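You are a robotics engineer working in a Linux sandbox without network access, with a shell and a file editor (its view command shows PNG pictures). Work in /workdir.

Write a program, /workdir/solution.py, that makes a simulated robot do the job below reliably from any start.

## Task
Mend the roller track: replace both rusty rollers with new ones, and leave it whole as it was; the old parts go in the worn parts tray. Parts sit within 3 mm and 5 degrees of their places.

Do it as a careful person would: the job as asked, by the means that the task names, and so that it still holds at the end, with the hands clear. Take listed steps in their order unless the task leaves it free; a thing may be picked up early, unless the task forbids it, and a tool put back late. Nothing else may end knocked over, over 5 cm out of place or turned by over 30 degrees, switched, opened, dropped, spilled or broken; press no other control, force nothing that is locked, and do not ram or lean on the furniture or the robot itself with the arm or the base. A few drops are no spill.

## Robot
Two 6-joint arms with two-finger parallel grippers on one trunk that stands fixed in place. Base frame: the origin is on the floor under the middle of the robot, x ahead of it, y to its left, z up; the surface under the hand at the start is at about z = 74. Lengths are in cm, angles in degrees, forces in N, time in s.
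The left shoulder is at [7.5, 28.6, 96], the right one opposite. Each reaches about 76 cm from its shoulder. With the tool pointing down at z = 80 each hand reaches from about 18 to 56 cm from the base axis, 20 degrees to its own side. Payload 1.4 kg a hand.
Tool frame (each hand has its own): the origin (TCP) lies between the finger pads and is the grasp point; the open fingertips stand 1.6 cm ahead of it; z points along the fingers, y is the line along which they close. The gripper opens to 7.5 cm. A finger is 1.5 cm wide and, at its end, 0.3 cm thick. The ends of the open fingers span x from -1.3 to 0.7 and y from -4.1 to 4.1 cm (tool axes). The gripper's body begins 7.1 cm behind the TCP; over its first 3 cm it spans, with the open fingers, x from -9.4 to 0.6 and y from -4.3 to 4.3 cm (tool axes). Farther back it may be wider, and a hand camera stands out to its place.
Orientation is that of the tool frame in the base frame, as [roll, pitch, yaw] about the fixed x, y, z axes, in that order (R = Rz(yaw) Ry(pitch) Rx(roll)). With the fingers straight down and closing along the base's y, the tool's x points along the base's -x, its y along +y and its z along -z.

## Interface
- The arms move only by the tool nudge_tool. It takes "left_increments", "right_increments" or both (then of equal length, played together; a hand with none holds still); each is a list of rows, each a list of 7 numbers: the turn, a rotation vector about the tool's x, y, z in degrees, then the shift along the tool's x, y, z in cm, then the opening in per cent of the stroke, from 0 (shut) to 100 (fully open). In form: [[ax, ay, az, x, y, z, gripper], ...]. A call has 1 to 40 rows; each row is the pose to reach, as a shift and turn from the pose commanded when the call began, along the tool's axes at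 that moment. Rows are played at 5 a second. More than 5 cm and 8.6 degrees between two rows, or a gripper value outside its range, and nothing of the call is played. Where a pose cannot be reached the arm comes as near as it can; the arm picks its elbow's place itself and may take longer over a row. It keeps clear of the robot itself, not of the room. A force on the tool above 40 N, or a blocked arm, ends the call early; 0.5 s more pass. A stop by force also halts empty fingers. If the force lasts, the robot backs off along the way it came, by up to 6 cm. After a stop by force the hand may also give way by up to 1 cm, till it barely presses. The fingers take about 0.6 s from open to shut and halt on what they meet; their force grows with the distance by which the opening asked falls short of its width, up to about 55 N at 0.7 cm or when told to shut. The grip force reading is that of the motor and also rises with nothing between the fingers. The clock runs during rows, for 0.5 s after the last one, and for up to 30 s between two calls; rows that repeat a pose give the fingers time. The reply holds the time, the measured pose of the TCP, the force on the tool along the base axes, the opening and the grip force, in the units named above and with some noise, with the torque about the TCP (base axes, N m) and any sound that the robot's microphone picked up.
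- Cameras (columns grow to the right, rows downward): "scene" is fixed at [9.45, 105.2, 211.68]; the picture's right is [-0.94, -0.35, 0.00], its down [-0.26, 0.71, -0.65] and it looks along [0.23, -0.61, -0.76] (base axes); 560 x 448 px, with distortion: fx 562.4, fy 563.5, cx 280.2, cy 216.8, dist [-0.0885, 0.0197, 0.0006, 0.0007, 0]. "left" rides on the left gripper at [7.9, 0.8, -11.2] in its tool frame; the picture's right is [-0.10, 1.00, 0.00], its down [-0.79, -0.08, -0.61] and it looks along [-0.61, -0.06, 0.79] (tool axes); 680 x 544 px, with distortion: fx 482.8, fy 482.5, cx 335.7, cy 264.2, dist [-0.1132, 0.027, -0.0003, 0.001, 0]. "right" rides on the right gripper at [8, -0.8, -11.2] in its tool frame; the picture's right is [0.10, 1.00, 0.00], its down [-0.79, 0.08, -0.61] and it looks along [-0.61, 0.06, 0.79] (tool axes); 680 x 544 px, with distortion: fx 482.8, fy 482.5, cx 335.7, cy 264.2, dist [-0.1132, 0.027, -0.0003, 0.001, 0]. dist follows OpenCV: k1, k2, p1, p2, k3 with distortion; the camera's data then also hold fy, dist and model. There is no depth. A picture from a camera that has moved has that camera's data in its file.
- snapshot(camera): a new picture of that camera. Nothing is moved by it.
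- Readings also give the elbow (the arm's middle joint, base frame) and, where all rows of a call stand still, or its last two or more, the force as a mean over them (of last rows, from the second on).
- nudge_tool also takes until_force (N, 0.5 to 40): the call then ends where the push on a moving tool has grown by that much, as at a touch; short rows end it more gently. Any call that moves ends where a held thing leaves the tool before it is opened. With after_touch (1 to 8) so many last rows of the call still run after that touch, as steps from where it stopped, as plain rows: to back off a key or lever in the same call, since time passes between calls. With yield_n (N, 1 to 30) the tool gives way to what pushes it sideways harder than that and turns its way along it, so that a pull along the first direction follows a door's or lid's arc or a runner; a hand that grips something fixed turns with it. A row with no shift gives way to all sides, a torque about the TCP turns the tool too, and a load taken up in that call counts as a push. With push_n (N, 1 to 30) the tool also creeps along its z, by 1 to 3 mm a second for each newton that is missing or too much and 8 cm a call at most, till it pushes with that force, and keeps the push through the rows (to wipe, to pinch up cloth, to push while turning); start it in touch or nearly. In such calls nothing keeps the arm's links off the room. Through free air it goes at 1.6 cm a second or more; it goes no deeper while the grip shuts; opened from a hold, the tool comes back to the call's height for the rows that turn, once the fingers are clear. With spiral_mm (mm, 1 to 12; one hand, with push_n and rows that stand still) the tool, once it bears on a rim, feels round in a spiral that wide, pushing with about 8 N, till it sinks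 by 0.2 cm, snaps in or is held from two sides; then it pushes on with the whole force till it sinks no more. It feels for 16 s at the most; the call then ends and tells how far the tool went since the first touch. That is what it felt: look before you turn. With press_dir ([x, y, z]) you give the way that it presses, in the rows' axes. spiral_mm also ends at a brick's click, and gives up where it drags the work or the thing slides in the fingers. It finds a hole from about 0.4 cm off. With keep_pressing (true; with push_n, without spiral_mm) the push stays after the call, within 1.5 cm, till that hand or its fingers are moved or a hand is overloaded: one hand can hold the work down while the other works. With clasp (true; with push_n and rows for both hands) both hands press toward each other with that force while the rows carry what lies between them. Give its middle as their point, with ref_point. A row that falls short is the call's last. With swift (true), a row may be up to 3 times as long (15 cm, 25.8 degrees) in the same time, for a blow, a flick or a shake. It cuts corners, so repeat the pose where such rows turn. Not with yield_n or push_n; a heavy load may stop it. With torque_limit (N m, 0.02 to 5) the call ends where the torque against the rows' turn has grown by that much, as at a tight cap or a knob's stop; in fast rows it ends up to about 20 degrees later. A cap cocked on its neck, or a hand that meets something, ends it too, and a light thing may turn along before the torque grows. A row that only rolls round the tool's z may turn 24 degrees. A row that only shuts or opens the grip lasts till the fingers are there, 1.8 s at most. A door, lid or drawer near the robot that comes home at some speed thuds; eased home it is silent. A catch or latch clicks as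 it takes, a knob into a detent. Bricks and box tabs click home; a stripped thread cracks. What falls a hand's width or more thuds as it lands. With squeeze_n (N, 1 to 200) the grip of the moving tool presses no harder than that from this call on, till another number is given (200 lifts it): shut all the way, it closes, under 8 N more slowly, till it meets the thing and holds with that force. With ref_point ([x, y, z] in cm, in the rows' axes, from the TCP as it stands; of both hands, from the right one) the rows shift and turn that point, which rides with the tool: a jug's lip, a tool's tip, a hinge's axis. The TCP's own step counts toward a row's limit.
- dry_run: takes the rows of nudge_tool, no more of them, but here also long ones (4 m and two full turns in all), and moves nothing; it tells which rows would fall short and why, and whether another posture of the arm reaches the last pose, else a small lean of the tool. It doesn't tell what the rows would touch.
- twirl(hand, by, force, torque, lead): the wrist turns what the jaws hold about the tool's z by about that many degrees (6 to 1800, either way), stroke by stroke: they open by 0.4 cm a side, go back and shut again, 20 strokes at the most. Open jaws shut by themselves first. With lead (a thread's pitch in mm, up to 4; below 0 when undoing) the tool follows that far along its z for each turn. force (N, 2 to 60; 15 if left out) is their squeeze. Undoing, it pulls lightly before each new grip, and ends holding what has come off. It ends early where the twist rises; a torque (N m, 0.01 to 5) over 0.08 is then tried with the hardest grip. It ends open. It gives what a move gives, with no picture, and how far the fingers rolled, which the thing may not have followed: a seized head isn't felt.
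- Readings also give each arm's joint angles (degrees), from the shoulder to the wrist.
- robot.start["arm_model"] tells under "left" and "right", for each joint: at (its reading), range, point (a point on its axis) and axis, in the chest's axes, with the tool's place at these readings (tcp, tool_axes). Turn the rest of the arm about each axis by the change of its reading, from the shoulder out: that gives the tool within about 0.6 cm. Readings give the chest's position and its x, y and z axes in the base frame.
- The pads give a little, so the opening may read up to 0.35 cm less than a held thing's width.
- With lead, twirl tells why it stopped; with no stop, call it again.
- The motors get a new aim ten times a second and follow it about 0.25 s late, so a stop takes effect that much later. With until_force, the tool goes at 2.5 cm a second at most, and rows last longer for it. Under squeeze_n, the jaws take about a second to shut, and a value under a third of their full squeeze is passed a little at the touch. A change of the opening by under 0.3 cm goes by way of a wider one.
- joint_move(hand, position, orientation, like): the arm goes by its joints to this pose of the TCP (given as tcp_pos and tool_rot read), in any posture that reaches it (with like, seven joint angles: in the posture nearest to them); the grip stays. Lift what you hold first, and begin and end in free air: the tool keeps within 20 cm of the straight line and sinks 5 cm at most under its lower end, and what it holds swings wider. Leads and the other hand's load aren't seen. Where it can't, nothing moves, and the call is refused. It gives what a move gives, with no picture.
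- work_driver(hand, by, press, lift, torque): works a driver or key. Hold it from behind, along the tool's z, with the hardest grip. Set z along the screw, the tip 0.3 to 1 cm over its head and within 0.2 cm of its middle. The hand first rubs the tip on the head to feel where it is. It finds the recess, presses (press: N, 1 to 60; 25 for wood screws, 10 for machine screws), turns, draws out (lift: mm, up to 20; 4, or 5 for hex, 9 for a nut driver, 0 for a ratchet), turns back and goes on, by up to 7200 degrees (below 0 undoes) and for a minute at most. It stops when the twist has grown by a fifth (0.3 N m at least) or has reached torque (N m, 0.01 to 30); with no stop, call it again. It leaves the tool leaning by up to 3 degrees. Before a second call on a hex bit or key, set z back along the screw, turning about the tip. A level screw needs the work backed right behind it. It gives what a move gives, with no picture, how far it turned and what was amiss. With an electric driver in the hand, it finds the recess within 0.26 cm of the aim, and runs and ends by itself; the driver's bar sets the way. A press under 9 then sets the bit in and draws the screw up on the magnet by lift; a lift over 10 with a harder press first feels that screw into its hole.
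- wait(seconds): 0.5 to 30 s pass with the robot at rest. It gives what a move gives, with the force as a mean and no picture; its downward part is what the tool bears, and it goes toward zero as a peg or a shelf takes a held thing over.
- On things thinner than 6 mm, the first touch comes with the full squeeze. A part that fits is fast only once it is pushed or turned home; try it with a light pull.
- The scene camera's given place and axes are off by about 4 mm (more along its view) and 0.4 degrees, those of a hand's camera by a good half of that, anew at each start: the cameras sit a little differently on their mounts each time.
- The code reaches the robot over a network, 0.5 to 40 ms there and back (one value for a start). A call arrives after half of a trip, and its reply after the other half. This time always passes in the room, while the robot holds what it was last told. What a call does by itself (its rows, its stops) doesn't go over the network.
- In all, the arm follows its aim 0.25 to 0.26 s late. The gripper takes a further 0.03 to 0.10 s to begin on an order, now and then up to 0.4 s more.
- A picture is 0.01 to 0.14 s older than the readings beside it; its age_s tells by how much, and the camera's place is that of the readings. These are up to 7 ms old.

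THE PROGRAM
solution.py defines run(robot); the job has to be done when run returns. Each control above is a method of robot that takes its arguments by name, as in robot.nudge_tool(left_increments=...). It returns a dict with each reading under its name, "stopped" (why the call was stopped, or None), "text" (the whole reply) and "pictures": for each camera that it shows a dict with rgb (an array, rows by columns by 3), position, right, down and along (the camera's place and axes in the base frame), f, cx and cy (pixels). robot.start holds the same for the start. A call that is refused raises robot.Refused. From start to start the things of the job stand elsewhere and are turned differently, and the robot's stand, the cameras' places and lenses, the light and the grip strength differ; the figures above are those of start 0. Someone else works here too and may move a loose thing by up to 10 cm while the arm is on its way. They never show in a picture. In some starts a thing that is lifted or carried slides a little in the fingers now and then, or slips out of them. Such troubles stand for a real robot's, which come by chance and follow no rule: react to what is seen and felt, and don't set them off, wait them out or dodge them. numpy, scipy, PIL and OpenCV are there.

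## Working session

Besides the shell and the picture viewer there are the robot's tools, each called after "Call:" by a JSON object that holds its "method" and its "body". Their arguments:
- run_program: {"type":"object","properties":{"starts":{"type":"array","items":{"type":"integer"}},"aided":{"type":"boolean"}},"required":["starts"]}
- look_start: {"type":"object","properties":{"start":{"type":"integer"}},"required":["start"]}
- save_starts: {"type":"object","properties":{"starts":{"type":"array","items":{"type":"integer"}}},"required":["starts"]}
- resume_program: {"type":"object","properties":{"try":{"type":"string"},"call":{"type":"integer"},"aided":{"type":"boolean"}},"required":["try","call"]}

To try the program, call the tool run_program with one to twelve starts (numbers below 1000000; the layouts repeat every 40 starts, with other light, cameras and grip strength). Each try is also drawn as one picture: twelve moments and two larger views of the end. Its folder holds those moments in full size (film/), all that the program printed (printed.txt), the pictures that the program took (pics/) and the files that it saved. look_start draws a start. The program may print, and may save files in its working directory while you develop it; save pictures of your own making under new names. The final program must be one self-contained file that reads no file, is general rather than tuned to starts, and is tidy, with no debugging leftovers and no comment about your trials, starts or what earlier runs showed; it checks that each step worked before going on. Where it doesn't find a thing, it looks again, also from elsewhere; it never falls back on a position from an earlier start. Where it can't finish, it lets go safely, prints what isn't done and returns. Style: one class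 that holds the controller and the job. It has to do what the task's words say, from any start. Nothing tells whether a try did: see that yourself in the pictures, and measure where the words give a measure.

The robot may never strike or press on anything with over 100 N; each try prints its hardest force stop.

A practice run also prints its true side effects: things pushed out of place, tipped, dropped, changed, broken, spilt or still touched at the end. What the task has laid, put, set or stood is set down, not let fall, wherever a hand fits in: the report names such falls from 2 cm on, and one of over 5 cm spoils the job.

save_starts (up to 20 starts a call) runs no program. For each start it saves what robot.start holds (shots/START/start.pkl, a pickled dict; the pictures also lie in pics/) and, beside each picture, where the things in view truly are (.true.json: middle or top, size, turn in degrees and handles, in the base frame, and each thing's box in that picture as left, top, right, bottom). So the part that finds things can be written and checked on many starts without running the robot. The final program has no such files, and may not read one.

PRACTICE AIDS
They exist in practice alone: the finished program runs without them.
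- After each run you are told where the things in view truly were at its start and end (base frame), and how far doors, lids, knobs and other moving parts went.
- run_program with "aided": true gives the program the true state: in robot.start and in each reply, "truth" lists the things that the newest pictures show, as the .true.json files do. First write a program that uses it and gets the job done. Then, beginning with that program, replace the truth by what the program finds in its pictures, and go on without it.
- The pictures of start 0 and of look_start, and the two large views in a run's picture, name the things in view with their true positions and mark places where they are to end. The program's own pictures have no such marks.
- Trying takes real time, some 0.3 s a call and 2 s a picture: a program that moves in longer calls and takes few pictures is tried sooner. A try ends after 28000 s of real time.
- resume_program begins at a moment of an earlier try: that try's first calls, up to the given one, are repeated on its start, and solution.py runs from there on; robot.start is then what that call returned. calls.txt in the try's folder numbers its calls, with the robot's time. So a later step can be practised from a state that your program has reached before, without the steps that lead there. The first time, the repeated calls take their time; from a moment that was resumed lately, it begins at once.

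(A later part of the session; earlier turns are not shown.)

```bash
cd /workdir/dev; cat p1_geom.py p0_dev.py
```

```text
from itertools import product
from types import SimpleNamespace

import cv2
import numpy as np
from scipy.spatial.transform import Rotation

X, Y, Z = np.eye(3)
HALF_TURN = np.diag([-1.0, -1, 1, 1])

# Materials and their rough colours.
BENCH, TEAL, RUST, WOOD, RED, BLUE, BLACK, STEEL, GREY = range(9)
PAINT = np.array([[85, 105, 135], [80, 195, 190], [135, 78, 52], [185, 150, 105], [195, 65, 60],
                  [20, 45, 105], [38, 38, 42], [170, 178, 190], [150, 160, 170]], float)

# How well each material (row) goes with the label that a pixel gets by its colour (column).
LIKENESS = np.array([[1, 0.5, 0.3, 0.6, 0.5, 0.5], [0.04, 1, 0, 0, 0, 0], [0.1, 0, 1, 0.3, 0.3, 0],
                     [0.04, 0, 0.1, 1, 0, 0], [0.04, 0, 0.2, 0, 1, 0], [0.04, 0, 0, 0, 0, 1],
                     [1, 0.6, 0.3, 0.3, 0.3, 0.15], [1, 0.15, 0.1, 0.3, 0.1, 0.1], [1, 0.15, 0.1, 0.15, 0.1, 0.1]])

# Sizes in cm. The track's frame: x along it to the robot's right, y away from the robot, z up.
BENCH_Z = 74.0
SPACING = 6.6
BAR_IN, BAR_OUT, BAR_TOP = 7.82, 9.9, 4.62
RAIL_Y, RAIL_Z = 8.83, 5.8
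RAIL_HALF = np.array([16.97, 0.93, 1.18])
PIN_X, PIN_HEIGHT = 9.9, 1.38
RADIUS, BODY, AXLE, AXLE_Z = 2.0, 7.2, 9.1, 3.8
NEAR, FAR = -1, 1
TRAY_HALF, TRAY_RIM, TRAY_FLOOR = np.array([12.0, 8.5]), 4.0, 0.4

# The arms: degrees that each joint gives per N cm, and the tool's height for crossing the bench.
SOFTNESS = np.array([0.0072, 0.0072, 0.0072, 0.058, 0.058, 0.058])
CROSSING_Z = BENCH_Z + 11.5

# When the job is given up.
MOST_STEPS, MOST_TROUBLES = 80, 12

# The robot's own body, which the hands keep clear of: its deck's front edge and height, its shoulders' radius and top.
DECK_X, DECK_Z, SHOULDER_RADIUS, SHOULDER_Z = 17.9, 85.7, 7.2, 102.6

# Ways to hold a part, the best first: the TCP's place along and above the part's middle, and the fingers' lean.
RAIL_GRIPS = [(3.7, 0.9, lean) for lean in (20, 14, 26, 8, 0)]
ROLLER_GRIPS = [(0, 0.3, lean) for lean in (30, 25, 35, 20, 12)] + [(2, 0.3, 35), (3, 0.3, 39)]
SIDE_GRIPS = [(0, 0.7, lean) for lean in (20, 12, 28)]

# How a roller that has fallen into an empty slot may lie: its far tip's y and z, its tilt and its twist.
FALLEN = [(6.65, 1.3, 21, twist) for twist in (0, -9, 9)] + [(8.6, 7.4, -11, 0), (8.6, 7.4, -2, 0), (8.5, 9.5, -28, 0),
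                                                              (AXLE, AXLE_Z, 0, 0)]

# The cells of maps of the bench.
CELL = 0.5
GRID = np.dstack(np.broadcast_arrays(*np.ogrid[10:85:CELL, -75:70:CELL], BENCH_Z))
IN_REACH = np.hypot(GRID[..., 0] - 6, np.abs(GRID[..., 1]) - 30) < 64

# A finger's outline as the hand camera sees it: tool x, distance out from the pad, tool z.
FINGER = np.array([[-4.25, 0, -3.45], [-0.55, 0, 1.7], [0.8, 0, 1.4], [0.8, 0.18, 1.2], [0.8, 0.61, -1.35],
                   [0.8, 2.18, -5.1], [0.8, 2.35, -5.6], [0.8, 2.35, -6.4], [-3.0, 2.3, -6.6], [-5.5, 0, -6.6]])


# ---------------------------------------------------------------- poses and kinematics

def unit(v):
    return v / (np.linalg.norm(v, axis=-1, keepdims=True) + 1e-12)


def pose(p=(0, 0, 0), R=None):
    T = np.eye(4)
    T[:3, 3] = p
    if R is not None:
        T[:3, :3] = R
    return T


def turn(axis, degrees):
    return cv2.Rodrigues(np.asarray(axis, float) * np.radians(degrees))[0]


def rotation(axes):
    """The rotation whose columns are nearest to these three axes."""
    return Rotation.from_matrix(np.transpose(axes)).as_matrix()


def angles(R):
    """The rotation vector of R in degrees."""
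    return np.degrees(Rotation.from_matrix(R).as_rotvec())


def inverse(T):
    return pose(-T[:3, :3].T @ T[:3, 3], T[:3, :3].T)


def apply(T, points):
    return np.asarray(points, float) @ T[:3, :3].T + T[:3, 3]


def shifted(T, by):
    return pose(T[:3, 3] + by, T[:3, :3])


def nudged(T, d):
    """T moved by d: a shift (cm) and a turn (degrees) about its own origin, both in outer axes."""
    return pose(T[:3, 3] + d[:3], turn(d[3:], 1) @ T[:3, :3])


def gap(T, target):
    """The d for which nudged(T, d) is target."""
    return np.r_[target[:3, 3] - T[:3, 3], angles(target[:3, :3] @ T[:3, :3].T)]


def heading(v):
    return np.degrees(np.arctan2(v[1], v[0]))


def flat(x, y, z, yaw):
    return pose((x, y, z), turn(Z, yaw))


def above(T, height):
    """A tool pose moved as nearly straight up as it can be without moving across the fingers."""
    return shifted(T, height * unit(Z - T[:3, 1] * T[2, 1]))


def facing(T, direction):
    """T, or T turned half round about its z axis, whichever has its x axis along the direction."""
    return T if T[:3, 0] @ direction >= 0 else T @ HALF_TURN


def apart(a, b):
    return np.linalg.norm(np.subtract(a[:2], b[:2]))


def mismatch(A, B, per_degree):
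    """How far two poses are apart in cm, with each degree counted as that many."""
    return np.linalg.norm(gap(A, B) * np.repeat([1, per_degree], 3))


def between(poses, step, swing):
    """The poses of a path after its first, at most step cm and swing degrees apart."""
    out = []
    for a, b in zip(poses, poses[1:]):
        d = gap(a, b)
        n = int(np.ceil(max(np.linalg.norm(d[:3]) / step, np.linalg.norm(d[3:]) / swing, 1)))
        out += [nudged(a, d * k / n) for k in range(1, n + 1)]
    return out


def forward(arm, q):
    """The tool's pose at joint angles q, and its Jacobian per degree."""
    T, points, axes = np.eye(4), [], []
    for point, axis, angle in zip(arm.points, arm.axes, q - arm.at):
        points.append(apply(T, point))
        axes.append(T[:3, :3] @ axis)
        R = turn(axis, angle)
        T = T @ pose(point - R @ point, R)
    T = T @ arm.home
    return T, np.vstack([np.radians(np.cross(axes, T[:3, 3] - points)).T, np.transpose(axes)])


def solve(arm, target, q, margin=1.0):
    """Joint angles near q for a tool pose, and by how much they miss it."""
    weight = np.array([1, 1, 1, 0.3, 0.3, 0.3])
    last = np.inf
    for _ in range(40):
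        T, J = forward(arm, q)
        error = gap(T, target) * weight
        miss = np.linalg.norm(error)
        if miss < 0.003 or abs(last - miss) < 0.002 * miss:
            break
        J, last = J * weight[:, None], miss
        dq = np.linalg.solve(J.T @ J + 3e-4 * np.eye(6), J.T @ error)
        q = np.clip(q + dq / max(1, np.abs(dq).max() / 20), arm.low + margin, arm.high - margin)
    return q, miss


def calibrate(arm, q, tool):
    """Makes the model give this tool pose at q, by the zeros of its wrist's joints and a shift of the whole."""
    for _ in range(3):
        T, J = forward(arm, q)
        arm.at = arm.at - np.r_[0, 0, 0, np.linalg.lstsq(J[3:, 3:], gap(T, tool)[3:], rcond=0.1)[0]]
    shift = tool[:3, 3] - forward(arm, q)[0][:3, 3]
    arm.points, arm.home = arm.points + shift, shifted(arm.home, shift)


# ---------------------------------------------------------------- solid models

def prism(outline, y0, y1, paint):
    """A convex outline in (x, z), counter-clockwise, drawn out along y."""
    a = np.array([[x, y0, z] for x, z in outline], float)
    b = a + Y * (y1 - y0)
    a1, b1 = np.roll(a, -1, 0), np.roll(b, -1, 0)
    normals = np.vstack([unit(np.cross(Y, a1 - a)), -Y, Y])
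    planes = np.c_[normals, (normals * np.vstack([a, a[0], b[0]])).sum(1)]
    edges = np.concatenate([np.stack(ends, 1) for ends in ((a, a1), (b, b1), (a, b))])
    return dict(planes=planes, edges=edges, paint=paint)


def box(x0, x1, y0, y1, z0, z1, paint):
    return prism([(x0, z0), (x1, z0), (x1, z1), (x0, z1)], y0, y1, paint)


def rod(a, b, radius, paint, **extra):
    return dict(ends=np.array([a, b], float), radius=radius, paint=paint, **extra)


def placed(solids, T):
    out = []
    for solid in solids:
        if 'planes' in solid:
            normals = solid['planes'][:, :3] @ T[:3, :3].T
            planes = np.c_[normals, solid['planes'][:, 3] + normals @ T[:3, 3]]
            out.append(dict(solid, planes=planes, edges=apply(T, solid['edges'])))
        else:
            out.append(dict(solid, ends=apply(T, solid['ends'])))
    return out


def rail_model():
    x, y, z = RAIL_HALF
    holes = [rod((at, 0, z - 0.01), (at, 0, z + 0.01), 0.365, BLACK, rims=[1]) for at in (-PIN_X, PIN_X)]
    return [box(-x, x, -y, y, -z, z, TEAL)] + holes


def roller_model(paint):
    caps = [rod(s * BODY * X, s * 7.35 * X, 1.95, BLACK) for s in (-1, 1)]
    return [rod(-BODY * X, BODY * X, RADIUS, paint), *caps, rod(-7.7 * X, 7.7 * X, 0.85, BLACK, mute=True),
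            rod(-AXLE * X, AXLE * X, 0.4, STEEL, mute=True)]


def frame_model():
    """The two side bars, each a sill with blocks between its chamfered slots."""
    solids = []
    for y0, y1 in ((-BAR_OUT, -BAR_IN), (BAR_IN, BAR_OUT)):
        solids.append(box(-17, 17, y0, y1, 0, 3.4, GREY))
        for k in range(-3, 3):
            a, b = k * SPACING, (k + 1) * SPACING
            left = [(a + 0.65, BAR_TOP), (a + 0.44, 4.4), (a + 0.44, 3.4)] if k > -3 else [(-17, BAR_TOP), (-17, 3.4)]
            right = [(b - 0.44, 3.4), (b - 0.44, 4.4), (b - 0.65, BAR_TOP)] if k < 2 else [(17, 3.4), (17, BAR_TOP)]
            solids.append(prism(left + right, y0, y1, GREY))
    return solids


def track_model(slots, sides):
    solids = frame_model()
    for side in sides:
        solids += placed(rail_model(), rail_pose(side))
    for slot, paint in enumerate(slots):
        if paint is not None:
            solids += placed(roller_model(paint), slot_pose(slot))
    return solids


def rail_pose(side=NEAR, height=0.0):
    return pose((0, side * RAIL_Y, RAIL_Z + height))


def slot_pose(slot, tip_y=AXLE, tip_z=AXLE_Z, tilt=0.0, aside=0.0):
    """A roller in the track's frame, given by its far tip and by how far its near end is raised."""
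    R = turn(X, -tilt) @ turn(Z, -90)
    return pose(np.array([(slot - 2) * SPACING + aside, tip_y, tip_z]) + AXLE * R[:, 0], R)


def grip_pose(along, height, pitch):
    """The tool in the frame of a long part: camera over its +x end, fingers leaning toward -x."""
    return pose((along, 0, height), turn(X, 180) @ turn(Y, -pitch))


def lean_of(grip):
    return -np.degrees(np.arcsin(grip[2, 0]))


def make_part(paint, T, home=None):
    """A rail or a roller at T; home is its pose in the track's frame if it sits there."""
    rail = paint == TEAL
    return SimpleNamespace(paint=paint, T=T, home=np.eye(4) if home is None else home, seated=home is not None,
                           model=rail_model() if rail else roller_model(paint), width=1.86 if rail else 3.95,
                           reach=RAIL_HALF[0] if rail else AXLE, weight=2.0 if rail else 2.5,
                           proof={TEAL: 0.63, STEEL: 0.66, RUST: 0.5}[paint],
                           grip=None, slot=None, aside=False, hemmed=False, setbacks=0)


def cast(solids, eye, rays):
    """The first solid on each ray: its distance, its paint and the upward part of its normal."""
    rows = np.arange(len(rays))
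    distance, paint, up = np.full(len(rays), 1e4), np.full(len(rays), BENCH), np.ones(len(rays))
    for solid in solids:
        if 'planes' in solid:
            normals, offsets = solid['planes'][:, :3], solid['planes'][:, 3]
        else:
            a, b = solid['ends']
            axis = unit(b - a)
            normals, offsets = np.array([-axis, axis]), np.array([-axis @ a, axis @ b])
        slope = rays @ normals.T + 1e-12
        t = (offsets - normals @ eye) / slope
        entries = np.where(slope < 0, t, -1e4)
        face = entries.argmax(1)
        enter, leave, rise = entries[rows, face], np.where(slope > 0, t, 1e4).min(1), normals[face, 2]
        if 'ends' in solid:
            o = eye - a - axis * ((eye - a) @ axis)
            r = rays - np.outer(rays @ axis, axis)
            rr, ro = (r * r).sum(1) + 1e-12, r @ o
            square = ro ** 2 - rr * (o @ o - solid['radius'] ** 2)
            root = np.sqrt(np.maximum(square, 0))
            t0, t1 = (-ro - root) / rr, np.where(square > 0, (-ro + root) / rr, -1e4)
            rise = np.where(t0 > enter, (o[2] + t0 * r[:, 2]) / solid['radius'], rise)
            enter, leave = np.maximum(enter, t0), np.minimum(leave, t1)
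        hit = (enter < leave) & (enter > 0) & (enter < distance)
        distance[hit], paint[hit], up[hit] = enter[hit], solid['paint'], rise[hit]
    return distance, paint, up


def along_lines(lines, step):
    """Evenly spaced points on line segments, as rows of point and direction."""
    rows = [np.zeros((0, 6))]
    for a, b in lines:
        length = np.linalg.norm(b - a)
        if length > 0.6:
            n = int(np.ceil(length / step)) + (length < 3)
            rows.append(np.c_[a + np.outer((np.arange(n) + 0.5) / n, b - a), np.tile(unit(b - a), (n, 1))])
    return np.vstack(rows)


def outline(solids, eye, step):
    """Points on the solids' edges and silhouettes, as rows of point and direction."""
    rows = []
    for solid in solids:
        if solid.get('mute'):
            continue
        if 'planes' in solid:
            rows.append(along_lines(solid['edges'], step))
            continue
        ends, radius = solid['ends'], solid['radius']
        axis = unit(ends[1] - ends[0])
        o = eye - ends[0] - axis * ((eye - ends[0]) @ axis)
        e1, e2 = unit(o), unit(np.cross(axis, o))
        c = min(radius / np.linalg.norm(o), 1)
        rows.append(along_lines([ends + radius * (c * e1 + s * np.sqrt(1 - c * c) * e2) for s in (-1, 1)], step))
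        w = np.linspace(0, 2 * np.pi, max(12, int(12 * radius / step)), endpoint=False)[:, None]
        for end in ends[solid.get('rims', [0, 1])]:
            rows.append(np.c_[end + radius * (np.cos(w) * e1 + np.sin(w) * e2), np.cos(w) * e2 - np.sin(w) * e1])
    return np.vstack(rows)


import pickle, sys, copy  # DEV
np.set_printoptions(precision=2, suppress=True, linewidth=250)  # DEV
shown = []  # DEV
def log(*a):  # DEV
    with open('dev.txt', 'a') as f: print(*a, file=f)  # DEV
def draw(v):  # DEV
    im = (255 * (v.rgb / 255) ** .8).astype(np.uint8)[:, :, ::-1].copy()  # DEV
    cv2.drawContours(im, cv2.findContours(1 - v.free, cv2.RETR_LIST, cv2.CHAIN_APPROX_SIMPLE)[0], -1, (255, 0, 255), 1)  # DEV
    for px, good in getattr(v, 'marks', []):  # DEV
        for p, g in zip(px, good): cv2.circle(im, tuple(int(t) for t in p * 16), 18, (0, 255, 0) if g else (0, 0, 255), -1, cv2.LINE_AA, 4)  # DEV
    return im  # DEV
class Recorder:  # DEV
    def __init__(s, robot): s.robot, s.start, s.Refused, s.calls = robot, robot.start, robot.Refused, []  # DEV
    def __getattr__(s, name):  # DEV
        def call(**kw):  # DEV
            r = s.inject(kw) if name == 'nudge_tool' and s.fault else None  # DEV
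            r = r or getattr(s.robot, name)(**kw); s.calls.append((name, kw, r)); return r  # DEV
        return call  # DEV
    fault, seen = None, ()  # DEV
    def arm_fault(s, m):  # DEV
        kinds = open('/workdir/dev/fault.txt').read().split(); rng = np.random.default_rng(); s.m = m  # DEV
        if kinds:  # DEV
            k = rng.choice(kinds); s.fault = ({'T': TEAL, 'R': RUST, 'S': STEEL}[k[0]], int(k[1]), rng.uniform(3.5, 7), k[2:]); log('FAULT', k, s.fault)  # DEV
    def inject(s, kw):  # DEV
        (key, rows), = kw.items(); arm = s.m.left if key[0] == 'l' else s.m.right; paint, nth, h, late = s.fault  # DEV
        if not arm.load or arm.load.paint != paint: return None  # DEV
        if not any(g is arm.load.model and z == arm.load.T[2, 3] for g, z, _ in s.seen): s.seen += ((arm.load.model, arm.load.T[2, 3], arm.command[2, 3]),)  # DEV
        if len(s.seen) < nth: return None  # DEV
        if late == 'M':  # DEV
            if np.linalg.norm((arm.command[:3, :3] @ rows[-1][3:6])[:2]) < 6 or len(rows) < 7: return None  # DEV
            k = int(2 + (h - 3.5) / 3.5 * (len(rows) - 6)); T = arm.command @ pose(rows[k + 1][3:6], turn(rows[k + 1][:3], 1)); wide = [100 * (arm.load.width + 1.0) / 7.5]  # DEV
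            s.fault = None; log('DROP', inverse(s.m.track)[:3] @ T[:, 3])  # DEV
            r = dict(s.robot.nudge_tool(**{key: rows[:k] + [rows[k][:6] + wide] + [rows[k + 1][:6] + wide] * 3 + [rows[k + 1]] * 3}))  # DEV
            r.update({'stopped': 'injected'}); s.T = T  # DEV
            r.update({arm.name + '_tcp_pos': T[:3, 3], arm.name + '_tool_rot': Rotation.from_matrix(T[:3, :3]).as_euler('xyz', degrees=True)})  # DEV
            return r  # DEV
        for k, row in enumerate(rows):  # DEV
            T = arm.command @ pose(row[3:6], turn(row[:3], 1))  # DEV
            over = within(T[:3, 3], s.m.tray if paint == RUST else s.m.track, (13, 11))  # DEV
            if (T[2, 3] > s.seen[-1][2] + h) if not late else (over and T[2, 3] < arm.command[2, 3] - 1 and T[2, 3] < 78.5 + h):  # DEV
                s.fault = None; log('DROP', inverse(s.m.track)[:3] @ T[:, 3])  # DEV
                r = dict(s.robot.nudge_tool(**{key: rows[:k + 1] + [row[:6] + [100 * (arm.load.width + 0.5) / 7.5]] * 4 + [row] * 3}))  # DEV
                r.update({'stopped': 'injected', arm.name + '_tcp_pos': T[:3, 3], arm.name + '_tool_rot': Rotation.from_matrix(T[:3, :3]).as_euler('xyz', degrees=True)})  # DEV
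                return r  # DEV
    def save(s):  # DEV
        pickle.dump((s.start, s.calls), open('log.pkl', 'wb'))  # DEV
        flush(); pickle.dump(shown, open('views.pkl', 'wb'))  # DEV
def flush():  # DEV
    if shown and not isinstance(shown[-1], dict):  # DEV
        v = shown[-1]; cv2.imwrite('v%03d.jpg' % len(shown), draw(v))  # DEV
        shown[-1] = dict(v.ctx, T=v.T, free=np.packbits(v.free), clear=np.packbits(v.clear))  # DEV
```

```bash
cd /workdir/dev; cat p2_vis.py
```

```text
# ---------------------------------------------------------------- pictures

def make_view(picture):
    """A picture with its camera, a material label for each pixel and a mask of usable pixels."""
    rgb = picture['rgb'].astype(np.float32)
    log = np.log(cv2.GaussianBlur(rgb, (0, 0), 1.0) + 8)
    red, blue = log[..., 0] - log[..., 1], log[..., 2] - log[..., 1]
    warm = (blue < -0.12) & (blue > -0.52) & (red > 0.07)
    label = np.zeros(red.shape, np.uint8)
    label[(red < -0.42) & (np.abs(blue) < 0.21)] = TEAL
    label[warm] = WOOD
    label[warm & (red > 0.12 - 0.55 * blue)] = RUST
    label[(red > 0.5 - 1.2 * blue) & (red > 0.5)] = RED
    label[(blue > 0.42) & (red < -0.2)] = BLUE
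    light = log.mean(2)
    bench = (label == BENCH) & (blue - red > 0.26) & (blue > 0.08)
    bright = light > (np.median(light[bench]) if bench.any() else 0) + 0.25
    steel = (label == BENCH) & bright & (blue > -0.12) & (red > -0.2)
    free = np.zeros_like(label)
    free[4:-4, 4:-4] = 1
    K = np.array([[picture['f'], 0, picture['cx']], [0, picture.get('fy', picture['f']), picture['cy']], [0, 0, 1]])
    return SimpleNamespace(rgb=rgb, label=label, bench=bench & ~steel, steel=steel, free=free,
                           clear=free, K=K, dist=np.array(picture.get('dist', np.zeros(5)), float),
                           T=pose(picture['position'], rotation([picture[key] for key in ('right', 'down', 'along')])))


def project(view, points):
    local = apply(inverse(view.T), points)
    x, y = (np.clip(local[..., k] / np.maximum(local[..., 2], 1e-3), -1.3, 1.3) for k in (0, 1))
    k1, k2, p1, p2, k3 = view.dist
    r2 = x * x + y * y
    gain = 1 + r2 * (k1 + r2 * (k2 + r2 * k3))
    bent = np.stack([x * gain + 2 * p1 * x * y + p2 * (r2 + 2 * x * x),
                     y * gain + p1 * (r2 + 2 * y * y) + 2 * p2 * x * y], -1)
    return bent * np.diag(view.K)[:2] + view.K[:2, 2]


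def rays_of(view, pixels):
    xy = cv2.undistortPoints(np.asarray(pixels, float).reshape(-1, 1, 2), view.K, view.dist)[:, 0]
    return unit(np.c_[xy, np.ones(len(xy))]) @ view.T[:3, :3].T


def sample(image, pixels):
    ij = np.clip(np.rint(pixels), 0, [image.shape[1] - 1, image.shape[0] - 1]).astype(int)
    return image[ij[..., 1], ij[..., 0]]


def gripper_outline(side, opening):
    """Polygons in the tool's frame that cover the gripper in its camera's picture."""
    half = opening / 2
    fingers = [(FINGER + Y * half) * [1, s, 1] for s in (-1, 1)]
    rack = [[0.8, -half - 2.2, -6.37], [0.8, 3.45 - half, -6.37], [0.8, 3.5 - half, -9], [-1, -half - 2.4, -9]]
    body = [[0.8, -3.85, -7.4], [0.8, 3.3, -7.4], [0.8, 3.7, -9], [0.8, -3.9, -9]]
    return [np.array(polygon) * [1, -side, 1] for polygon in fingers + [rack, body]]


def in_picture(view, rows):
    """Edge points that fall on usable pixels, with the pixel and the direction across the edge."""
    pixels = project(view, rows[:, :3])
    along = project(view, rows[:, :3] + 0.01 * rows[:, 3:]) - pixels
    keep = (sample(view.free, pixels) > 0) & (np.linalg.norm(along, axis=1) > 0.012)
    return rows[keep, :3], pixels[keep], unit(along[keep])[:, ::-1] * [1, -1]


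def expected_edges(view, solids, others, step):
    """The solids' visible edge points, with the paints on their two sides and the change of colour."""
    eye, scene = view.T[:3, 3], solids + others
    points, pixels, across = in_picture(view, outline(solids, eye, step))
    if len(points) == 0:
        return points, across, None, None
    depth = np.linalg.norm(points - eye, axis=1)
    sides = [cast(scene, eye, rays_of(view, pixels + s * across)) for s in (-1.5, 1.5)]
    colours = [PAINT[paint] * np.where(np.isin(paint, (STEEL, RED, RUST)), 1, 0.5 + 0.5 * np.clip(up, 0, 1))[:, None]
               for _, paint, up in sides]
    change = colours[1] - colours[0]
    keep = ((cast(scene, eye, unit(points - eye))[0] > depth - 0.12) & (np.linalg.norm(change, axis=1) > 22)
            & (np.minimum(sides[0][0], sides[1][0]) > 0.88 * depth))
    return points[keep], across[keep], change[keep], np.c_[sides[0][1], sides[1][1]][keep]


def seen_edges(view, pixels, across, change, paints, reach):
    """For each expected edge point, the offsets (px) and scores of the likeliest edges across it."""
    steps = np.arange(-reach - 4, reach + 5)
    line = pixels[:, None] + steps[None, :, None] * across[:, None]
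    profile = sum(cv2.remap(view.rgb, (line + k * (across[:, ::-1] * [1, -1])[:, None]).astype(np.float32), None,
                            cv2.INTER_LINEAR, borderMode=cv2.BORDER_REPLICATE) for k in (-1.5, 0, 1.5)) / 3
    slope = cv2.filter2D(profile, -1, np.array([[-1, -2, 0, 2, 1]], np.float32) / 8)
    size, light = np.linalg.norm(slope, axis=2), profile.mean(2) + 5
    label, free = sample(view.label, line), sample(view.free, line)

    def at(values, k=0):
        return values[:, 4 + k:len(steps) - 4 + k]

    agreement = (at(slope) * unit(change)[:, None]).sum(2) / (at(size) + 1e-6)
    shiny = np.zeros(len(pixels)) if paints is None else (paints == STEEL).any(1) & np.isin(paints, (STEEL, BENCH)).all(1)
    score = np.clip((at(size) - 1.5) / 6, 0, 1) * np.clip(2 * agreement + 0.2, 0.6 * shiny[:, None], 1)
    score *= (at(size) >= at(size, -1)) & (at(size) > at(size, 1)) & (at(free, -2) & at(free, 2) > 0)
    if paints is not None:
        score *= LIKENESS[paints[:, :1], at(label, -3)] * LIKENESS[paints[:, 1:], at(label, 3)]
        score *= np.where((at(label, -3) == at(label, 3)) & (at(label, 3) != BENCH) & (paints == BENCH).any(1)[:, None], 0.2, 1)
    bend = np.minimum(at(size, -1) - 2 * at(size) + at(size, 1), -1e-6)
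    bloom = 0.47 * (at(light, 3) - at(light, -3)) / (at(light, 3) + at(light, -3))
    offset = steps[4:-4] + 0.5 * (at(size, -1) - at(size, 1)) / bend + bloom
    best = np.argsort(-score, axis=1)[:, :6]
    return np.take_along_axis(offset, best, 1), np.take_along_axis(score, best, 1)


def align(view, edges_at, T, spread, reach):
    """Moves a body's pose T till its edges, given by edges_at(pose, step), lie on the picture's.

    spread says how far off T may be: along (cm) and about (degrees) its own axes.
    """
    def moved(d):
        return T @ nudged(np.eye(4), d)

    prior, d = np.diag(1 / np.square(spread)), np.zeros(6)
    for r in [reach] + [r for r in (22, 12, 6, 4) if r < reach]:
        points, across, change, paints = edges_at(moved(d), 1.0 if r > 12 else 0.55)
        if len(points) < 8:
            return SimpleNamespace(T=T, d=0 * d, support=0.0, count=0, sigma=np.array(spread, float))
        pixels, local = project(view, points), apply(inverse(moved(d)), points)
        offset, score = seen_edges(view, pixels, across, change, paints, r + 2)
        J = np.stack([((project(view, apply(moved(d + 1e-3 * e), local)) - pixels) * across).sum(1) / 1e-3
                      for e in np.eye(6)], 1)
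        coarse = np.maximum(1, 14 / np.linalg.norm(points - view.T[:3, 3], axis=1))[:, None]
        offset, J, move = offset / coarse, J / coarse, np.zeros(6)
        for width in np.geomspace(r / 1.6, max(r / 6, 0.6), 8):
            belief = score * np.exp(-0.5 * ((offset - (J @ move)[:, None]) / width) ** 2)
            belief /= belief.sum(1, keepdims=True) + 0.12
            found = belief.sum(1)
            target = (belief * offset).sum(1) / (found + 1e-9)
            weight = found / (2 * max(width, 0.8)) ** 2
            normal = J.T @ (J * weight[:, None]) + prior
            move = np.linalg.solve(normal, J.T @ (weight * target) - prior @ d)
        d = d + move
    good = (found > 0.5) & (np.abs(target - J @ move) < 1.3)
    view.marks = getattr(view, 'marks', []) + [(pixels, good)]  # DEV
    return SimpleNamespace(T=moved(d), d=d, support=good.mean(), count=int(good.sum()),
                           sigma=np.sqrt(np.diag(np.linalg.inv(normal))))


def fit(view, model, T, spread, reach=30, others=()):
    """The pose near T at which a solid model matches the picture; others may hide parts of it."""
    return align(view, lambda at, step: expected_edges(view, placed(model, at), list(others), step), T, spread, reach)


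def merit(found):
    return found.support * found.count


def best_fit(view, model, T, spread, others, enough, tries=12):
    """The best of several fits, begun farther and farther from T till one has enough support."""
    best = None
    for k, d in enumerate(np.random.default_rng(0).normal(size=(tries, 6)) * spread):
        marks = getattr(view, 'marks', [])  # DEV
        found = fit(view, model, T @ nudged(np.eye(4), d * np.sqrt(k / 8)), spread, 12 if k % 3 == 2 else 32, others)
        found.marks, view.marks = getattr(view, 'marks', [])[len(marks):], marks  # DEV
        if best is None or merit(found) > merit(best):
            best = found
        if best.support > enough:
            break
    view.marks = view.marks + best.marks  # DEV
    return best


def fit_gripper(view, tool, side, opening):
    """The tool's pose from the fingers' dark outline in their own camera's picture."""
    left, right, rack, body = gripper_outline(side, opening)
    lines = [(f[k], f[k + 1])[::s] for f, s in ((left, -1), (right, 1)) for k in (0, 3, 4)]
    lines += [(rack[1] + side * 2 * Y, rack[1] + side * 0.4 * Y), (body[1] + side * 3.5 * Y, body[1] + side * 1.8 * Y)]

    def edges_at(at, step):
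        rows = along_lines([apply(at, line) for line in lines], step / 3)
        points, _, across = in_picture(view, rows)
        return points, across, np.full((len(points), 3), -side * 1.0), None

    return align(view, edges_at, tool, [0.25, 0.25, 0.25, 0.2, 0.2, 0.2], 30)


def hide_gripper(view, tool, side, opening):
    mask = np.zeros_like(view.free)
    for polygon in gripper_outline(side, opening):
        ring = along_lines(zip(polygon, np.roll(polygon, -1, 0)), 0.2)[:, :3]
        for points in (polygon, ring):
            cv2.fillPoly(mask, [np.rint(project(view, apply(tool, points))).astype(np.int32)], 1)
    view.free[cv2.dilate(mask, cv2.getStructuringElement(cv2.MORPH_ELLIPSE, (7, 7))) > 0] = 0


def without(view, mask, solids):
    """A mask of the picture with these solids blotted out."""
    points = outline(solids, view.T[:3, 3], 1.0)[:, :3]
    return cv2.fillConvexPoly(mask.astype(np.uint8), cv2.convexHull(np.rint(project(view, points)).astype(np.int32)), 0)


def material(view, paint):
    return view.steel if paint == STEEL else view.label == paint


def from_above(view, mask, height):
    """A mask of the picture laid out on GRID, as if all that it shows lay at this height."""
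    pixels = project(view, GRID + Z * height).astype(np.float32)
    return cv2.remap((mask * view.clear).astype(np.float32), pixels, None, cv2.INTER_LINEAR)


def within(points, T, half):
    return (np.abs(apply(inverse(T), points)[..., :2]) <= half).all(-1)


def stamp(yaw, half, centres=((0, 0),)):
    """Like rectangles around these centres, all turned by yaw, as a kernel for maps on GRID."""
    n = int(np.linalg.norm(np.abs(centres).max(0) + half) / CELL) + 1
    cells = np.dstack(np.mgrid[-n:n + 1, -n:n + 1] * CELL) @ turn(Z, yaw)[:2, :2]
    cover = [np.clip((half - np.abs(cells - centre)) / CELL + 0.5, 0, 1).prod(2) for centre in centres]
    return np.max(cover, 0).astype(np.float32)


def share(image, kernel):
    """For each cell, the image's mean under the kernel."""
    return cv2.filter2D(image, -1, kernel / kernel.sum(), borderType=cv2.BORDER_CONSTANT)


def matches(view, layers, least, yaws=range(-180, 0, 4)):
    """Poses on the bench, best first, at which a pattern stands out in the picture.

    Each of its layers has a material, a height, and the half size and the centres of its rectangles.
    """
    scores = np.zeros((len(yaws), *GRID.shape[:2]))
    for paint, height, half, centres in layers:
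        hit, seen = from_above(view, material(view, paint), height), from_above(view, view.clear, height)
        for score, yaw in zip(scores, yaws):
            kernels = [stamp(yaw, np.add(half, more), centres) for more in (0, 0.8, 2.0)]
            core, inner, outer = (cv2.filter2D(image, -1, kernel, borderType=cv2.BORDER_CONSTANT)
                                  for image, kernel in zip((1.6 * hit - 0.6 * seen, hit, hit), kernels))
            score += core / kernels[0].sum() - (outer - inner) / (kernels[2].sum() - kernels[1].sum())
    best, way, out = IN_REACH * scores.max(0) / len(layers), scores.argmax(0), []
    while best.max() > least and len(out) < 10:
        cell = np.unravel_index(best.argmax(), best.shape)
        out.append(pose(GRID[cell], turn(Z, yaws[way[cell]])))
        view.scores = getattr(view, 'scores', []) + [best.max()]  # DEV
        best[within(GRID, out[-1], (5, 3))] = 0
    return out


def tilted(view, T, rise):
    """The pose of a long part that looks the same as at the level pose T, with one end so much higher than its middle."""
    eye, ends = view.T[:3, 3], apply(T, [-BODY * X, BODY * X])
    a, b = eye + (ends - eye) * (1 + np.array([[-rise], [rise]]) / (T[2, 3] - eye[2]))
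    x, y = unit(b - a), unit(np.cross(Z, b - a))
    return pose((a + b) / 2, np.c_[x, y, np.cross(x, y)])


def tray_pose(view, near):
    """The tray's pose that covers the most red and the least bare bench, or None; near settles what isn't seen."""
    evidence = from_above(view, view.label == RED, TRAY_RIM) - from_above(view, view.bench, TRAY_RIM)
    best, area = None, 40
    for yaw in range(0, 180, 3):
        score = cv2.filter2D(evidence, -1, stamp(yaw, TRAY_HALF), borderType=cv2.BORDER_CONSTANT) * CELL ** 2 * IN_REACH
        if near is not None:
            score -= 0.7 * np.linalg.norm(GRID - near[:3, 3], axis=2) + 10 * abs(turn(Z, yaw)[:, 1] @ near[:3, 0])
        if score.max() > area:
            best, area = pose(GRID[np.unravel_index(score.argmax(), score.shape)], turn(Z, yaw)), score.max()
    log('  tray', len(shown), best is not None and (best[:2, 3], heading(best[:3, 0])), area)  # DEV
    return best


def swatch(view, image, T):
    """The image's values along (rows) and across a long part's middle stretch, masked where it is out of sight."""
    axes = np.array([T[:3, 0], unit(np.cross(T[:3, 0], view.T[:3, 3] - T[:3, 3]))])
    pixels = project(view, T[:3, 3] + np.dstack(np.mgrid[-5.5:5.5:12j, -1.7:1.7:15j]) @ axes)
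    return np.ma.array(sample(image, pixels), float, mask=sample(view.clear, pixels) == 0)


def cover(view, mask, T):
    """The share of a long part's length along which a mask of the picture shows on it, if only as a stripe."""
    values = swatch(view, mask, T)
    return np.minimum(values.filled(0).sum(1) / 4.5, 1).sum() / max((values.count(1) > 7).sum(), 3)


def gleams(view, T):
    """Whether a roller's place in the picture is brighter along its middle than along both flanks, as round steel is."""
    light = np.ma.median(swatch(view, view.rgb.mean(2) + 8, T), 0)
    return light.filled(0).max() > 1.16 * light.filled(np.inf)[[0, -1]].max()


def slot_paints(view, track):
    """What the picture shows in each of the track's slots: RUST, STEEL or None."""
    paints = []
    for slot in range(5):
        shares = {paint: cover(view, material(view, paint), track @ slot_pose(slot)) for paint in (RUST, STEEL)}
        paints.append(max(shares, key=shares.get) if max(shares.values()) > 0.4 else None)
    return paints
```

```bash
cd /workdir/dev; sed -n 262,292p p3_job.py; python3 sm.py 018 | cut -c1-220 | head -120
```

```text
        view.T, arm.levelled = self.track @ inverse(seen) @ view.T, True
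        calibrate(arm.real, arm.q, view.T @ inverse(arm.real.lens))

    def see_track(self, arm):
        """A picture from nearby that shows where the hand is over the track; its joints' play may have misled it."""
        view, tool = self.look(arm), self.tool(arm)
        guesses = [tool, tool, self.aimed(arm)] + [self.tool_at(arm, arm.q + play * np.eye(6)[3]) for play in (-4, 4)]
        guesses += [shifted(tool, 1.5 * way) for way in (X, -X, Y, -Y, Z / 2, -Z / 2)]
        fits = []
        for guess, reach in zip(guesses, [32, 60] + [40] * 9):
            fits.append(self.fit_track(arm, view, tool @ inverse(guess) @ self.track, 0.8, reach))
            if fits[-1].support > 0.6:
                break
        found = max(fits, key=merit)
        if found.support < 0.5 or found.count < 80:
            arm.levelled = False
            raise Trouble('the track is not where it was')
        self.anchor(arm, view, found.T)
        return view

    def spot_track(self, arm, view):
        found = max((self.fit_track(arm, view, T, 1.2, 30) for T in self.track_matches(view)), key=merit, default=None)
        if found is None or found.support < 0.55 or found.count < 120:
            return None
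        about = pose(self.tool(arm)[:3, 3])
        level = about @ pose(R=turn(np.cross(found.T[:3, 2], Z), np.degrees(1))) @ inverse(about) @ found.T
        level = flat(level[0, 3], level[1, 3], BENCH_Z, heading(level[:3, 0]))
        if self.slots is None or mismatch(level, self.track, 0.5) > 5:
            if found.count < 400:
                return level
            self.track = level
018_start55 <S2M> rT20[pop](lay 11,-16) rR30 rR30 lS30(lay -24,-6) rS30 DROP[-17.2, -3.1, 13.9][thud] !the right arm stopped: injected!  rS30+= lS30(lay -24,-6) rS30+= rT20.[snap].
018_start59 <R2M> rT20[pop](lay 0,-17) rR30 rR30 DROP[22.1, -1.4, 13.3] !the right arm stopped: injected!  rR30 !the right hand cannot reach there!  !the roller met something in the tray!  !the bench is not clear where i
018_start60 <S2L> rT20[pop](lay -16,-15) rR30 rR30 lS35+= lS30 DROP[-5.8, -2.3, 9.5] !the left arm stopped: injected!  rS30+= rT20.[snap].
018_start61 <S1M> rT20[pop](lay -0,-16) rR35 rR30 lS35 DROP[-18.8, -7.7, 14.0] !the left arm stopped: injected!  rS39 !the fingers met something on their way d!  rS39 !the fingers met something on their way d!  rS39 STOP
018_start62 <R2M> rT20[pop](lay 0,-16) rR30 rR30 DROP[19.9, 3.9, 12.6] !the right arm stopped: injected!  rR20 !the fingers met something on their way d!  rR20(lay -28,-8) rR25 !the right hand cannot reach there!  !the r
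018_start63 <R1M> rT20[pop](lay 16,-16) rR30 DROP[27.2, 7.7, 13.9] !the right arm stopped: injected!  rR30 rR30 lS30+= lS30+= rT20.[snap].
018_start64 <S1M> rT20[pop](lay 0,-17) rR35 rR30 lS30 DROP[-30.8, -11.4, 16.4][thud] !the left arm stopped: injected!  lS30(lay -27,-17) rS35+=??????????????????? !a new roller was not found! ??????????????????? !a new r
018_start65 <R1M> rT20[pop](lay 0,-16) rR30 DROP[11.1, 6.2, 15.5] !the right arm stopped: injected!  rR25 rR30 lS30(lay -27,-17) rS30+= lS30+= rT20..[snap].
018_start66 <R1M> rT20[pop](lay -0,-17) rR30 DROP[20.5, 5.1, 14.9] !the right arm stopped: injected!  rR25 rR30 lS30(lay -25,-16) rS35+= lS30+= rT20.[snap].
018_start67 <S2M> rT20[pop](lay 2,-22) rR30 rR30 rS30+= lS30 DROP[-31.0, 11.8, 13.0] !the left arm stopped: injected!  lS30(lay -36,6) rS30+= rT20 !the part is not where it was!  rT14.[snap].
```

```bash
cd /workdir/runs/018_start59; ls; cat printed.txt; grep -v '^  move\|^  track' dev.txt | cut -c1-170 | sed -n 1,110p
```

```text
calls.txt
dev.txt
film
film.png
log.pkl
pics
printed.txt
solution.py
v001.jpg
v002.jpg
v003.jpg
v004.jpg
v005.jpg
v006.jpg
v007.jpg
v008.jpg
v009.jpg
v010.jpg
v011.jpg
v012.jpg
v013.jpg
v014.jpg
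v015.jpg
v016.jpg
v017.jpg
v018.jpg
v019.jpg
v020.jpg
v021.jpg
v022.jpg
v023.jpg
v024.jpg
v025.jpg
v026.jpg
v027.jpg
v028.jpg
v029.jpg
v030.jpg
v031.jpg
v032.jpg
v033.jpg
v034.jpg
v035.jpg
v036.jpg
v037.jpg
v038.jpg
v039.jpg
v040.jpg
v041.jpg
v042.jpg
v043.jpg
v044.jpg
v045.jpg
v046.jpg
v047.jpg
v048.jpg
v049.jpg
v050.jpg
v051.jpg
v052.jpg
v053.jpg
v054.jpg
v055.jpg
v056.jpg
v057.jpg
v058.jpg
v059.jpg
v060.jpg
v061.jpg
v062.jpg
v063.jpg
v064.jpg
v065.jpg
v066.jpg
v067.jpg
v068.jpg
v069.jpg
v070.jpg
v071.jpg
v072.jpg
v073.jpg
v074.jpg
v075.jpg
v076.jpg
v077.jpg
v078.jpg
v079.jpg
v080.jpg
v081.jpg
v082.jpg
v083.jpg
v084.jpg
v085.jpg
v086.jpg
v087.jpg
v088.jpg
v089.jpg
v090.jpg
v091.jpg
v092.jpg
v093.jpg
v094.jpg
v095.jpg
v096.jpg
v097.jpg
v098.jpg
v099.jpg
v100.jpg
v101.jpg
v102.jpg
v103.jpg
v104.jpg
v105.jpg
v106.jpg
v107.jpg
v108.jpg
v109.jpg
v110.jpg
v111.jpg
v112.jpg
v113.jpg
v114.jpg
v115.jpg
v116.jpg
v117.jpg
v118.jpg
v119.jpg
v120.jpg
v121.jpg
v122.jpg
v123.jpg
v124.jpg
v125.jpg
v126.jpg
v127.jpg
v128.jpg
v129.jpg
v130.jpg
v131.jpg
v132.jpg
v133.jpg
v134.jpg
v135.jpg
v136.jpg
v137.jpg
v138.jpg
v139.jpg
v140.jpg
v141.jpg
v142.jpg
v143.jpg
v144.jpg
v145.jpg
v146.jpg
v147.jpg
v148.jpg
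v149.jpg
v150.jpg
v151.jpg
v152.jpg
v153.jpg
v154.jpg
views.pkl
Trouble: the right arm stopped: injected
Trouble: the right hand cannot reach there
Trouble: the roller met something in the tray
Trouble: the bench is not clear where it seemed to be
Trouble: the tray was not found
Trouble: the tray was not found
Trouble: the part is not where it was
Trouble: the part is not where it was
Trouble: the part is not where it was
Trouble: the tray was not found
Trouble: the tray was not found
Trouble: the tray was not found
Not done: slot 2 is empty; slot 4 is empty; not every rusty roller is in the tray; the near rail is off
END 743.6 154 12
FAULT R2M (2, 2, 5.928957608778388, 'M')
search the track 1 (42, -6) [49.69 -8.84 74.  ]
search the track 2 [49.69 -8.84] [49.6  -9.25 74.  ]
search the track 3 [49.6  -9.25] [49.6  -9.25 74.  ]
  scene [ 0.12  0.8   0.03  0.26 -0.05 -1.96] sup 0.63 912
slots [7, 2, 7, 2, 7]
search the track 4 [49.6  -9.25] [49.6  -9.25 74.  ]
  tray 5 (array([ 49.5, -39. ]), np.float64(174.0)) 390.5958
search the tray 5 (42, -40) [ 49.5 -39.   74. ]
rust in tray 0.0 0
  scene [ 0.11  0.9  -0.    0.3  -0.04  0.07] sup 0.57 822
  spot 4.0643962895983226 [ 33.   -12.5   75.18] -89.00695470336704 [  0.03 -16.91]
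PICK right 1 [ 40.93 -10.93  79.8 ] -79.00695470336703 [3.7 0.  0.9] -20.0
HEARD pop 48.1
  spot 4.0643962895983226 [ 33.   -12.5   75.18] -89.00695470336704 [  0.03 -16.91]
  load 9 [3.87 0.06 0.78] -19.7 sup 0.59 51 [0.07 0.02 0.07 0.92 0.26 0.08]
  spot 4.0643962895983226 [ 33.   -12.5   75.18] -89.00695470336704 [  0.03 -16.91]
LAY [  0.03 -16.91   1.18] -10.000000000000014
PICK right 2 [48.34 -2.77 77.8 ] -169.00695470336703 [0.  0.  0.3] -29.999999999999996
  load 12 [0.11 0.01 0.19] -30.3 sup 0.64 59 [0.05 0.01 0.02 0.01 0.14 0.09]
  tray 12 (array([ 49.5, -40. ]), np.float64(174.0)) 103.908844
  tray 13 (array([ 50. , -39.5]), np.float64(174.0)) 312.57187
search the tray 13 [ 49.4  -39.99] [ 50.  -39.5  74. ]
rust in tray 58.25 1
PICK right 2 [ 50.86 -15.72  77.8 ] -169.00695470336703 [0.  0.  0.3] -29.999999999999996
DROP [22.11 -1.36 13.35]
STOPPED 108.9 [ 51.85 -31.45  87.81] [22.22 -2.03 13.81] 2 injected
TROUBLE the right arm stopped: injected
  tray 16 (array([ 50. , -39.5]), np.float64(171.0)) 303.4986
search the tray 16 [ 50.  -39.5] [ 50.  -39.5  74. ]
rust in tray 58.0 1
  part 17 [ 51.53 -28.72  77.74] [-0.97 -0.22  1.14  0.83 14.6   6.71] sup 0.71 124 [0.08 0.07 0.15 0.01 0.34 0.21]
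  part 17 [ 51.48 -28.75  77.81] [-0.05 -0.04  0.08 -0.01  0.2   0.1 ] sup 0.71 125 [0.12 0.05 0.11 0.01 0.31 0.19]
  part 17 [ 48.86 -43.69  76.56] [-0.64 -0.19 -0.04 -0.05 -0.36  2.37] sup 0.36 29 [0.36 0.05 0.53 0.01 2.98 0.49]
  part 17 [ 54.46 -44.22  76.11] [-0.04 -0.22 -0.49 -0.11 -1.69 -1.86] sup 0.30 37 [0.3  0.03 0.46 0.01 2.02 0.43]
  part 17 [ 49.73 -14.95  78.53] [ 0.69  1.13 -0.04 -0.87  0.58 -1.93] sup 0.15 22 [0.26 0.4  0.33 0.01 1.47 1.69]
  part 17 [ 49.68 -16.29  78.94] [ 0.64 -0.22  0.38  0.11  1.6   0.37] sup 0.18 26 [0.17 0.23 0.19 0.01 1.01 0.85]
  part 17 [ 48.92 -16.3   79.21] [-0.12 -0.22  0.65 -0.63  2.41  0.65] sup 0.14 18 [0.28 0.23 0.25 0.01 1.22 1.08]
  part 17 [ 48.39 -17.07  78.73] [-2.14 -1.28 -0.93  0.4  -1.86 -0.16] sup 0.16 16 [0.12 0.28 0.35 0.01 1.78 1.04]
  part 17 [ 52.26 -15.3   80.86] [ 1.89  0.52 -0.22  0.04 -0.26  0.35] sup 0.14 20 [0.2  0.29 0.32 0.01 1.34 1.18]
  part 17 [ 50.6  -15.53  79.15] [-0.72  0.1  -0.08 -0.92  3.16  0.5 ] sup 0.14 15 [0.08 0.52 0.71 0.01 2.34 2.43]
  part 17 [ 49.88 -14.9   78.16] [-0.98  0.83  0.36  0.32 -1.65 -2.27] sup 0.13 14 [0.26 0.33 0.37 0.01 1.39 1.28]
  part 17 [ 48.77 -29.57  79.77] [-0.23  0.93 -1.23 -0.09  4.23 -3.94] sup 0.33 59 [0.08 0.08 0.15 0.01 0.68 0.47]
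  part 17 [ 45.82 -43.55  80.56] [-0.68 -0.05 -0.44 -0.    0.08 -5.23] sup 0.32 24 [0.54 0.05 0.66 0.01 3.59 0.6 ]
  part 17 [ 51.41 -28.81  77.93] [-0.23  0.69 -0.37 -0.92 -1.09 -3.65] sup 0.70 124 [0.12 0.05 0.1  0.01 0.3  0.2 ]
  part 17 [ 51.4  -28.81  77.95] [-0.01 -0.01  0.02  0.01  0.02  0.01] sup 0.71 126 [0.11 0.06 0.1  0.01 0.29 0.19]
  part 17 [ 49.27 -28.39  77.64] [-1.1   1.11 -0.66  3.48  5.06 -6.01] sup 0.24 37 [0.04 0.08 0.15 0.01 2.21 1.17]
  part 17 [ 47.16 -43.56  77.78] [-0.71 -0.15 -0.52 -0.48 -0.06  1.09] sup 0.29 24 [0.15 0.05 0.6  0.01 3.59 0.73]
  part 17 [ 48.77 -43.75  78.48] [-0.36 -0.16  0.18  0.61 -1.71  2.86] sup 0.33 26 [0.5  0.04 0.47 0.01 3.25 0.4 ]
  part 17 [ 51.99 -44.03  77.55] [-0.88 -0.07 -0.75  1.16 -3.75 -2.97] sup 0.36 36 [0.23 0.03 0.69 0.01 3.03 0.7 ]
  part 17 [ 54.44 -44.29  77.88] [ 0.31 -0.25 -0.42 -0.22 -0.94 -0.58] sup 0.21 31 [0.53 0.04 0.43 0.01 0.99 0.44]
search a stray roller 17 [ 51.98 -31.45] [ 51.4  -28.81  77.95]
option [ 51.4  -28.81] 0 None right 8.0
option [ 51.4  -28.81] 2.5 None right 8.0
PICK right 2 [ 51.4  -28.81  77.95] -176.9786286881941 [0.  0.  0.3] -29.999999999999996
  part 18 [ 51.43 -28.65  77.98] [ 0.03  0.16  0.03  0.04 -0.38 -0.01] sup 0.87 66 [0.22 0.03 0.1  0.01 1.34 0.26]
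  part 19 [ 51.3  -28.64  77.99] [-0.13  0.01  0.01 -0.03 -0.   -0.05] sup 0.81 58 [0.21 0.03 0.07 0.01 0.85 0.22]
  load 20 [ 0.37  0.14 -0.12] -28.9 sup 0.66 66 [0.03 0.01 0.02 0.01 0.11 0.09]
  tray 20 (array([ 58.5, -49. ]), np.float64(171.0)) 230.9256
  tray 21 (array([ 57., -51.]), np.float64(177.0)) 345.95782
search the tray 21 [ 50.  -39.5] [ 57. -51.  74.]
  tray 22 (array([ 60., -64.]), np.float64(165.0)) 352.32883
search the tray 22 [ 57. -51.] [ 60. -64.  74.]
  tray 23 (array([ 56.5, -67.5]), np.float64(177.0)) 154.79967
search the tray 23 [ 60. -64.] [ 56.5 -67.5  74. ]
  load 24 [ 0.36  0.14 -0.28] -30.5 sup 0.61 64 [0.03 0.01 0.02 0.01 0.1  0.09]
  tray 24 (array([ 57.5, -67.5]), np.float64(3.0000000000000004)) 119.85528
TROUBLE the right hand cannot reach there
  load 25 [ 0.33  0.14 -0.42] -36.0 sup 0.63 52 [0.02 0.01 0.01 0.01 0.1  0.13]
  tray 25 (array([ 57.5, -67.5]), np.float64(3.0000000000000004)) 111.22388
TROUBLE the roller met something in the tray
  spot 25.43686032295227 [ 39.  -52.5  76. ] 170.0 [ 40.44 -18.65]
  load 26 [ 0.25  0.16 -0.86] -43.9 sup 0.69 31 [0.02 0.03 0.18 0.01 1.53 0.3 ]
  spot 27.720534181594847 [ 59.  -34.5  76. ] 180.0 [26.58  4.41]
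  load 27 [ 0.2   0.13 -1.09] -48.0 sup 0.90 38 [0.02 0.03 0.23 0.01 1.94 0.3 ]
  spot 30.735117435455322 [ 51. -51.  76.] 180.0 [41.26 -6.59]
  load 28 [ 0.16  0.13 -1.16] -49.2 sup 0.94 29 [0.04 0.03 0.24 0.01 2.05 0.3 ]
  spot 35.33650553226471 [ 65.  -30.5  76. ] -170.0 [23.8  11.07]
  load 29 [ 0.17  0.15 -1.13] -49.0 sup 0.94 32 [0.03 0.03 0.24 0.01 2.02 0.3 ]
  spot 37.95576601028442 [ 53. -33.  76.] -170.0 [23.97 -1.19]
  load 30 [ 0.16  0.12 -1.22] -50.0 sup 0.94 31 [0.05 0.03 0.24 0.01 2.05 0.3 ]
TROUBLE the bench is not clear where it seemed to be
  spot 40.35260934829712 [ 39.  -51.5  76. ] 180.0 [ 39.46 -18.46]
  load 31 [ 0.14  0.1  -1.27] -50.4 sup 0.94 32 [0.06 0.03 0.24 0.01 2.02 0.3 ]
  spot 42.303694820404054 [ 34.5 -51.   76. ] 90.0 [ 38.11 -22.78]
HEARD thud, thud 197.4
  load 32 [-0.4   0.17 -0.58] -46.6 sup 0.30 13 [0.05 0.04 0.22 0.01 1.86 0.31]
  spot 42.71925601959229 [ 34.5 -51.   76. ] 90.0 [ 38.11 -22.78]
LAY [ 38.11 -22.78   2.  ] 169.00695470336703
  part 33 [ 36.42 -52.06  76.25] [ 0.42 -0.06 -0.35 -0.84  0.03  1.89] sup 0.61 100 [0.02 0.05 0.07 0.01 1.25 0.89]
  part 33 [ 36.39 -52.06  76.29] [-0.03  0.    0.04  1.6   0.    1.11] sup 0.63 103 [0.02 0.06 0.08 0.01 1.03 0.74]
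  part 33 [ 36.86 -55.48  75.68] [ 1.36  1.52 -0.92 -1.28  0.07  1.62] sup 0.24 38 [0.07 0.16 0.23 0.01 2.51 1.79]
  part 33 [ 36.73 -48.51  75.76] [ 0.73 -2.01 -0.84 -1.28  0.06  1.77] sup 0.23 38 [0.06 0.17 0.24 0.01 2.39 1.76]
  part 33 [ 36.38 -52.06  76.3 ] [ 3.88 -0.56 -4.7  -0.57 -0.06 -1.91] sup 0.64 104 [0.02 0.06 0.08 0.01 1.22 0.87]
  part 33 [ 36.41 -52.06  76.25] [ 0.03 -0.   -0.05  0.15 -0.01  0.14] sup 0.66 107 [0.02 0.05 0.07 0.01 1.05 0.75]
  part 33 [ 36.41 -52.06  76.26] [ 1.93 -0.69 -2.04 12.83 -0.11  6.83] sup 0.57 90 [0.07 0.11 0.14 0.01 1.44 1.14]
  part 33 [ 36.4  -52.06  76.27] [-0.    0.    0.01  4.97  0.1   3.66] sup 0.64 105 [0.02 0.05 0.06 0.01 1.05 0.8 ]
  part 33 [ 36.28 -52.04  76.43] [  1.76   0.59  -1.87 -15.12  -0.19 -11.41] sup 0.60 94 [0.08 0.1  0.14 0.01 1.26 0.97]
  part 33 [ 36.41 -52.07  76.26] [ 0.13 -0.02 -0.18 -2.2  -0.02 -1.57] sup 0.66 105 [0.03 0.08 0.11 0.01 1.02 0.79]
search a stray roller 33 [ 35.02 -51.34] [ 36.41 -52.06  76.25]
option [ 36.41 -52.06] 0 None right -15.5
PICK right 2 [ 36.41 -52.06  76.25] 90.22593852992902 [3.  0.  0.3] -39.0
  part 34 [ 37.07 -51.48  76.02] [ 0.66  0.58 -0.23  0.23  0.   -0.11] sup 0.95 60 [0.25 0.02 0.08 0.01 1.14 0.23]
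  part 35 [ 37.12 -51.39  76.01] [ 0.05  0.09 -0.01 -0.52 -0.   -0.05] sup 0.74 79 [0.07 0.01 0.03 0.01 0.17 0.09]
  load 36 [2.86 0.03 0.38] -39.6 sup 0.67 53 [0.03 0.02 0.02 0.01 0.12 0.15]
  tray 36 False 40
  tray 37 False 40
search the tray 37 [ 56.5  -67.45] None
  tray 38 False 40
search the tray 38 (51, -55) None
```

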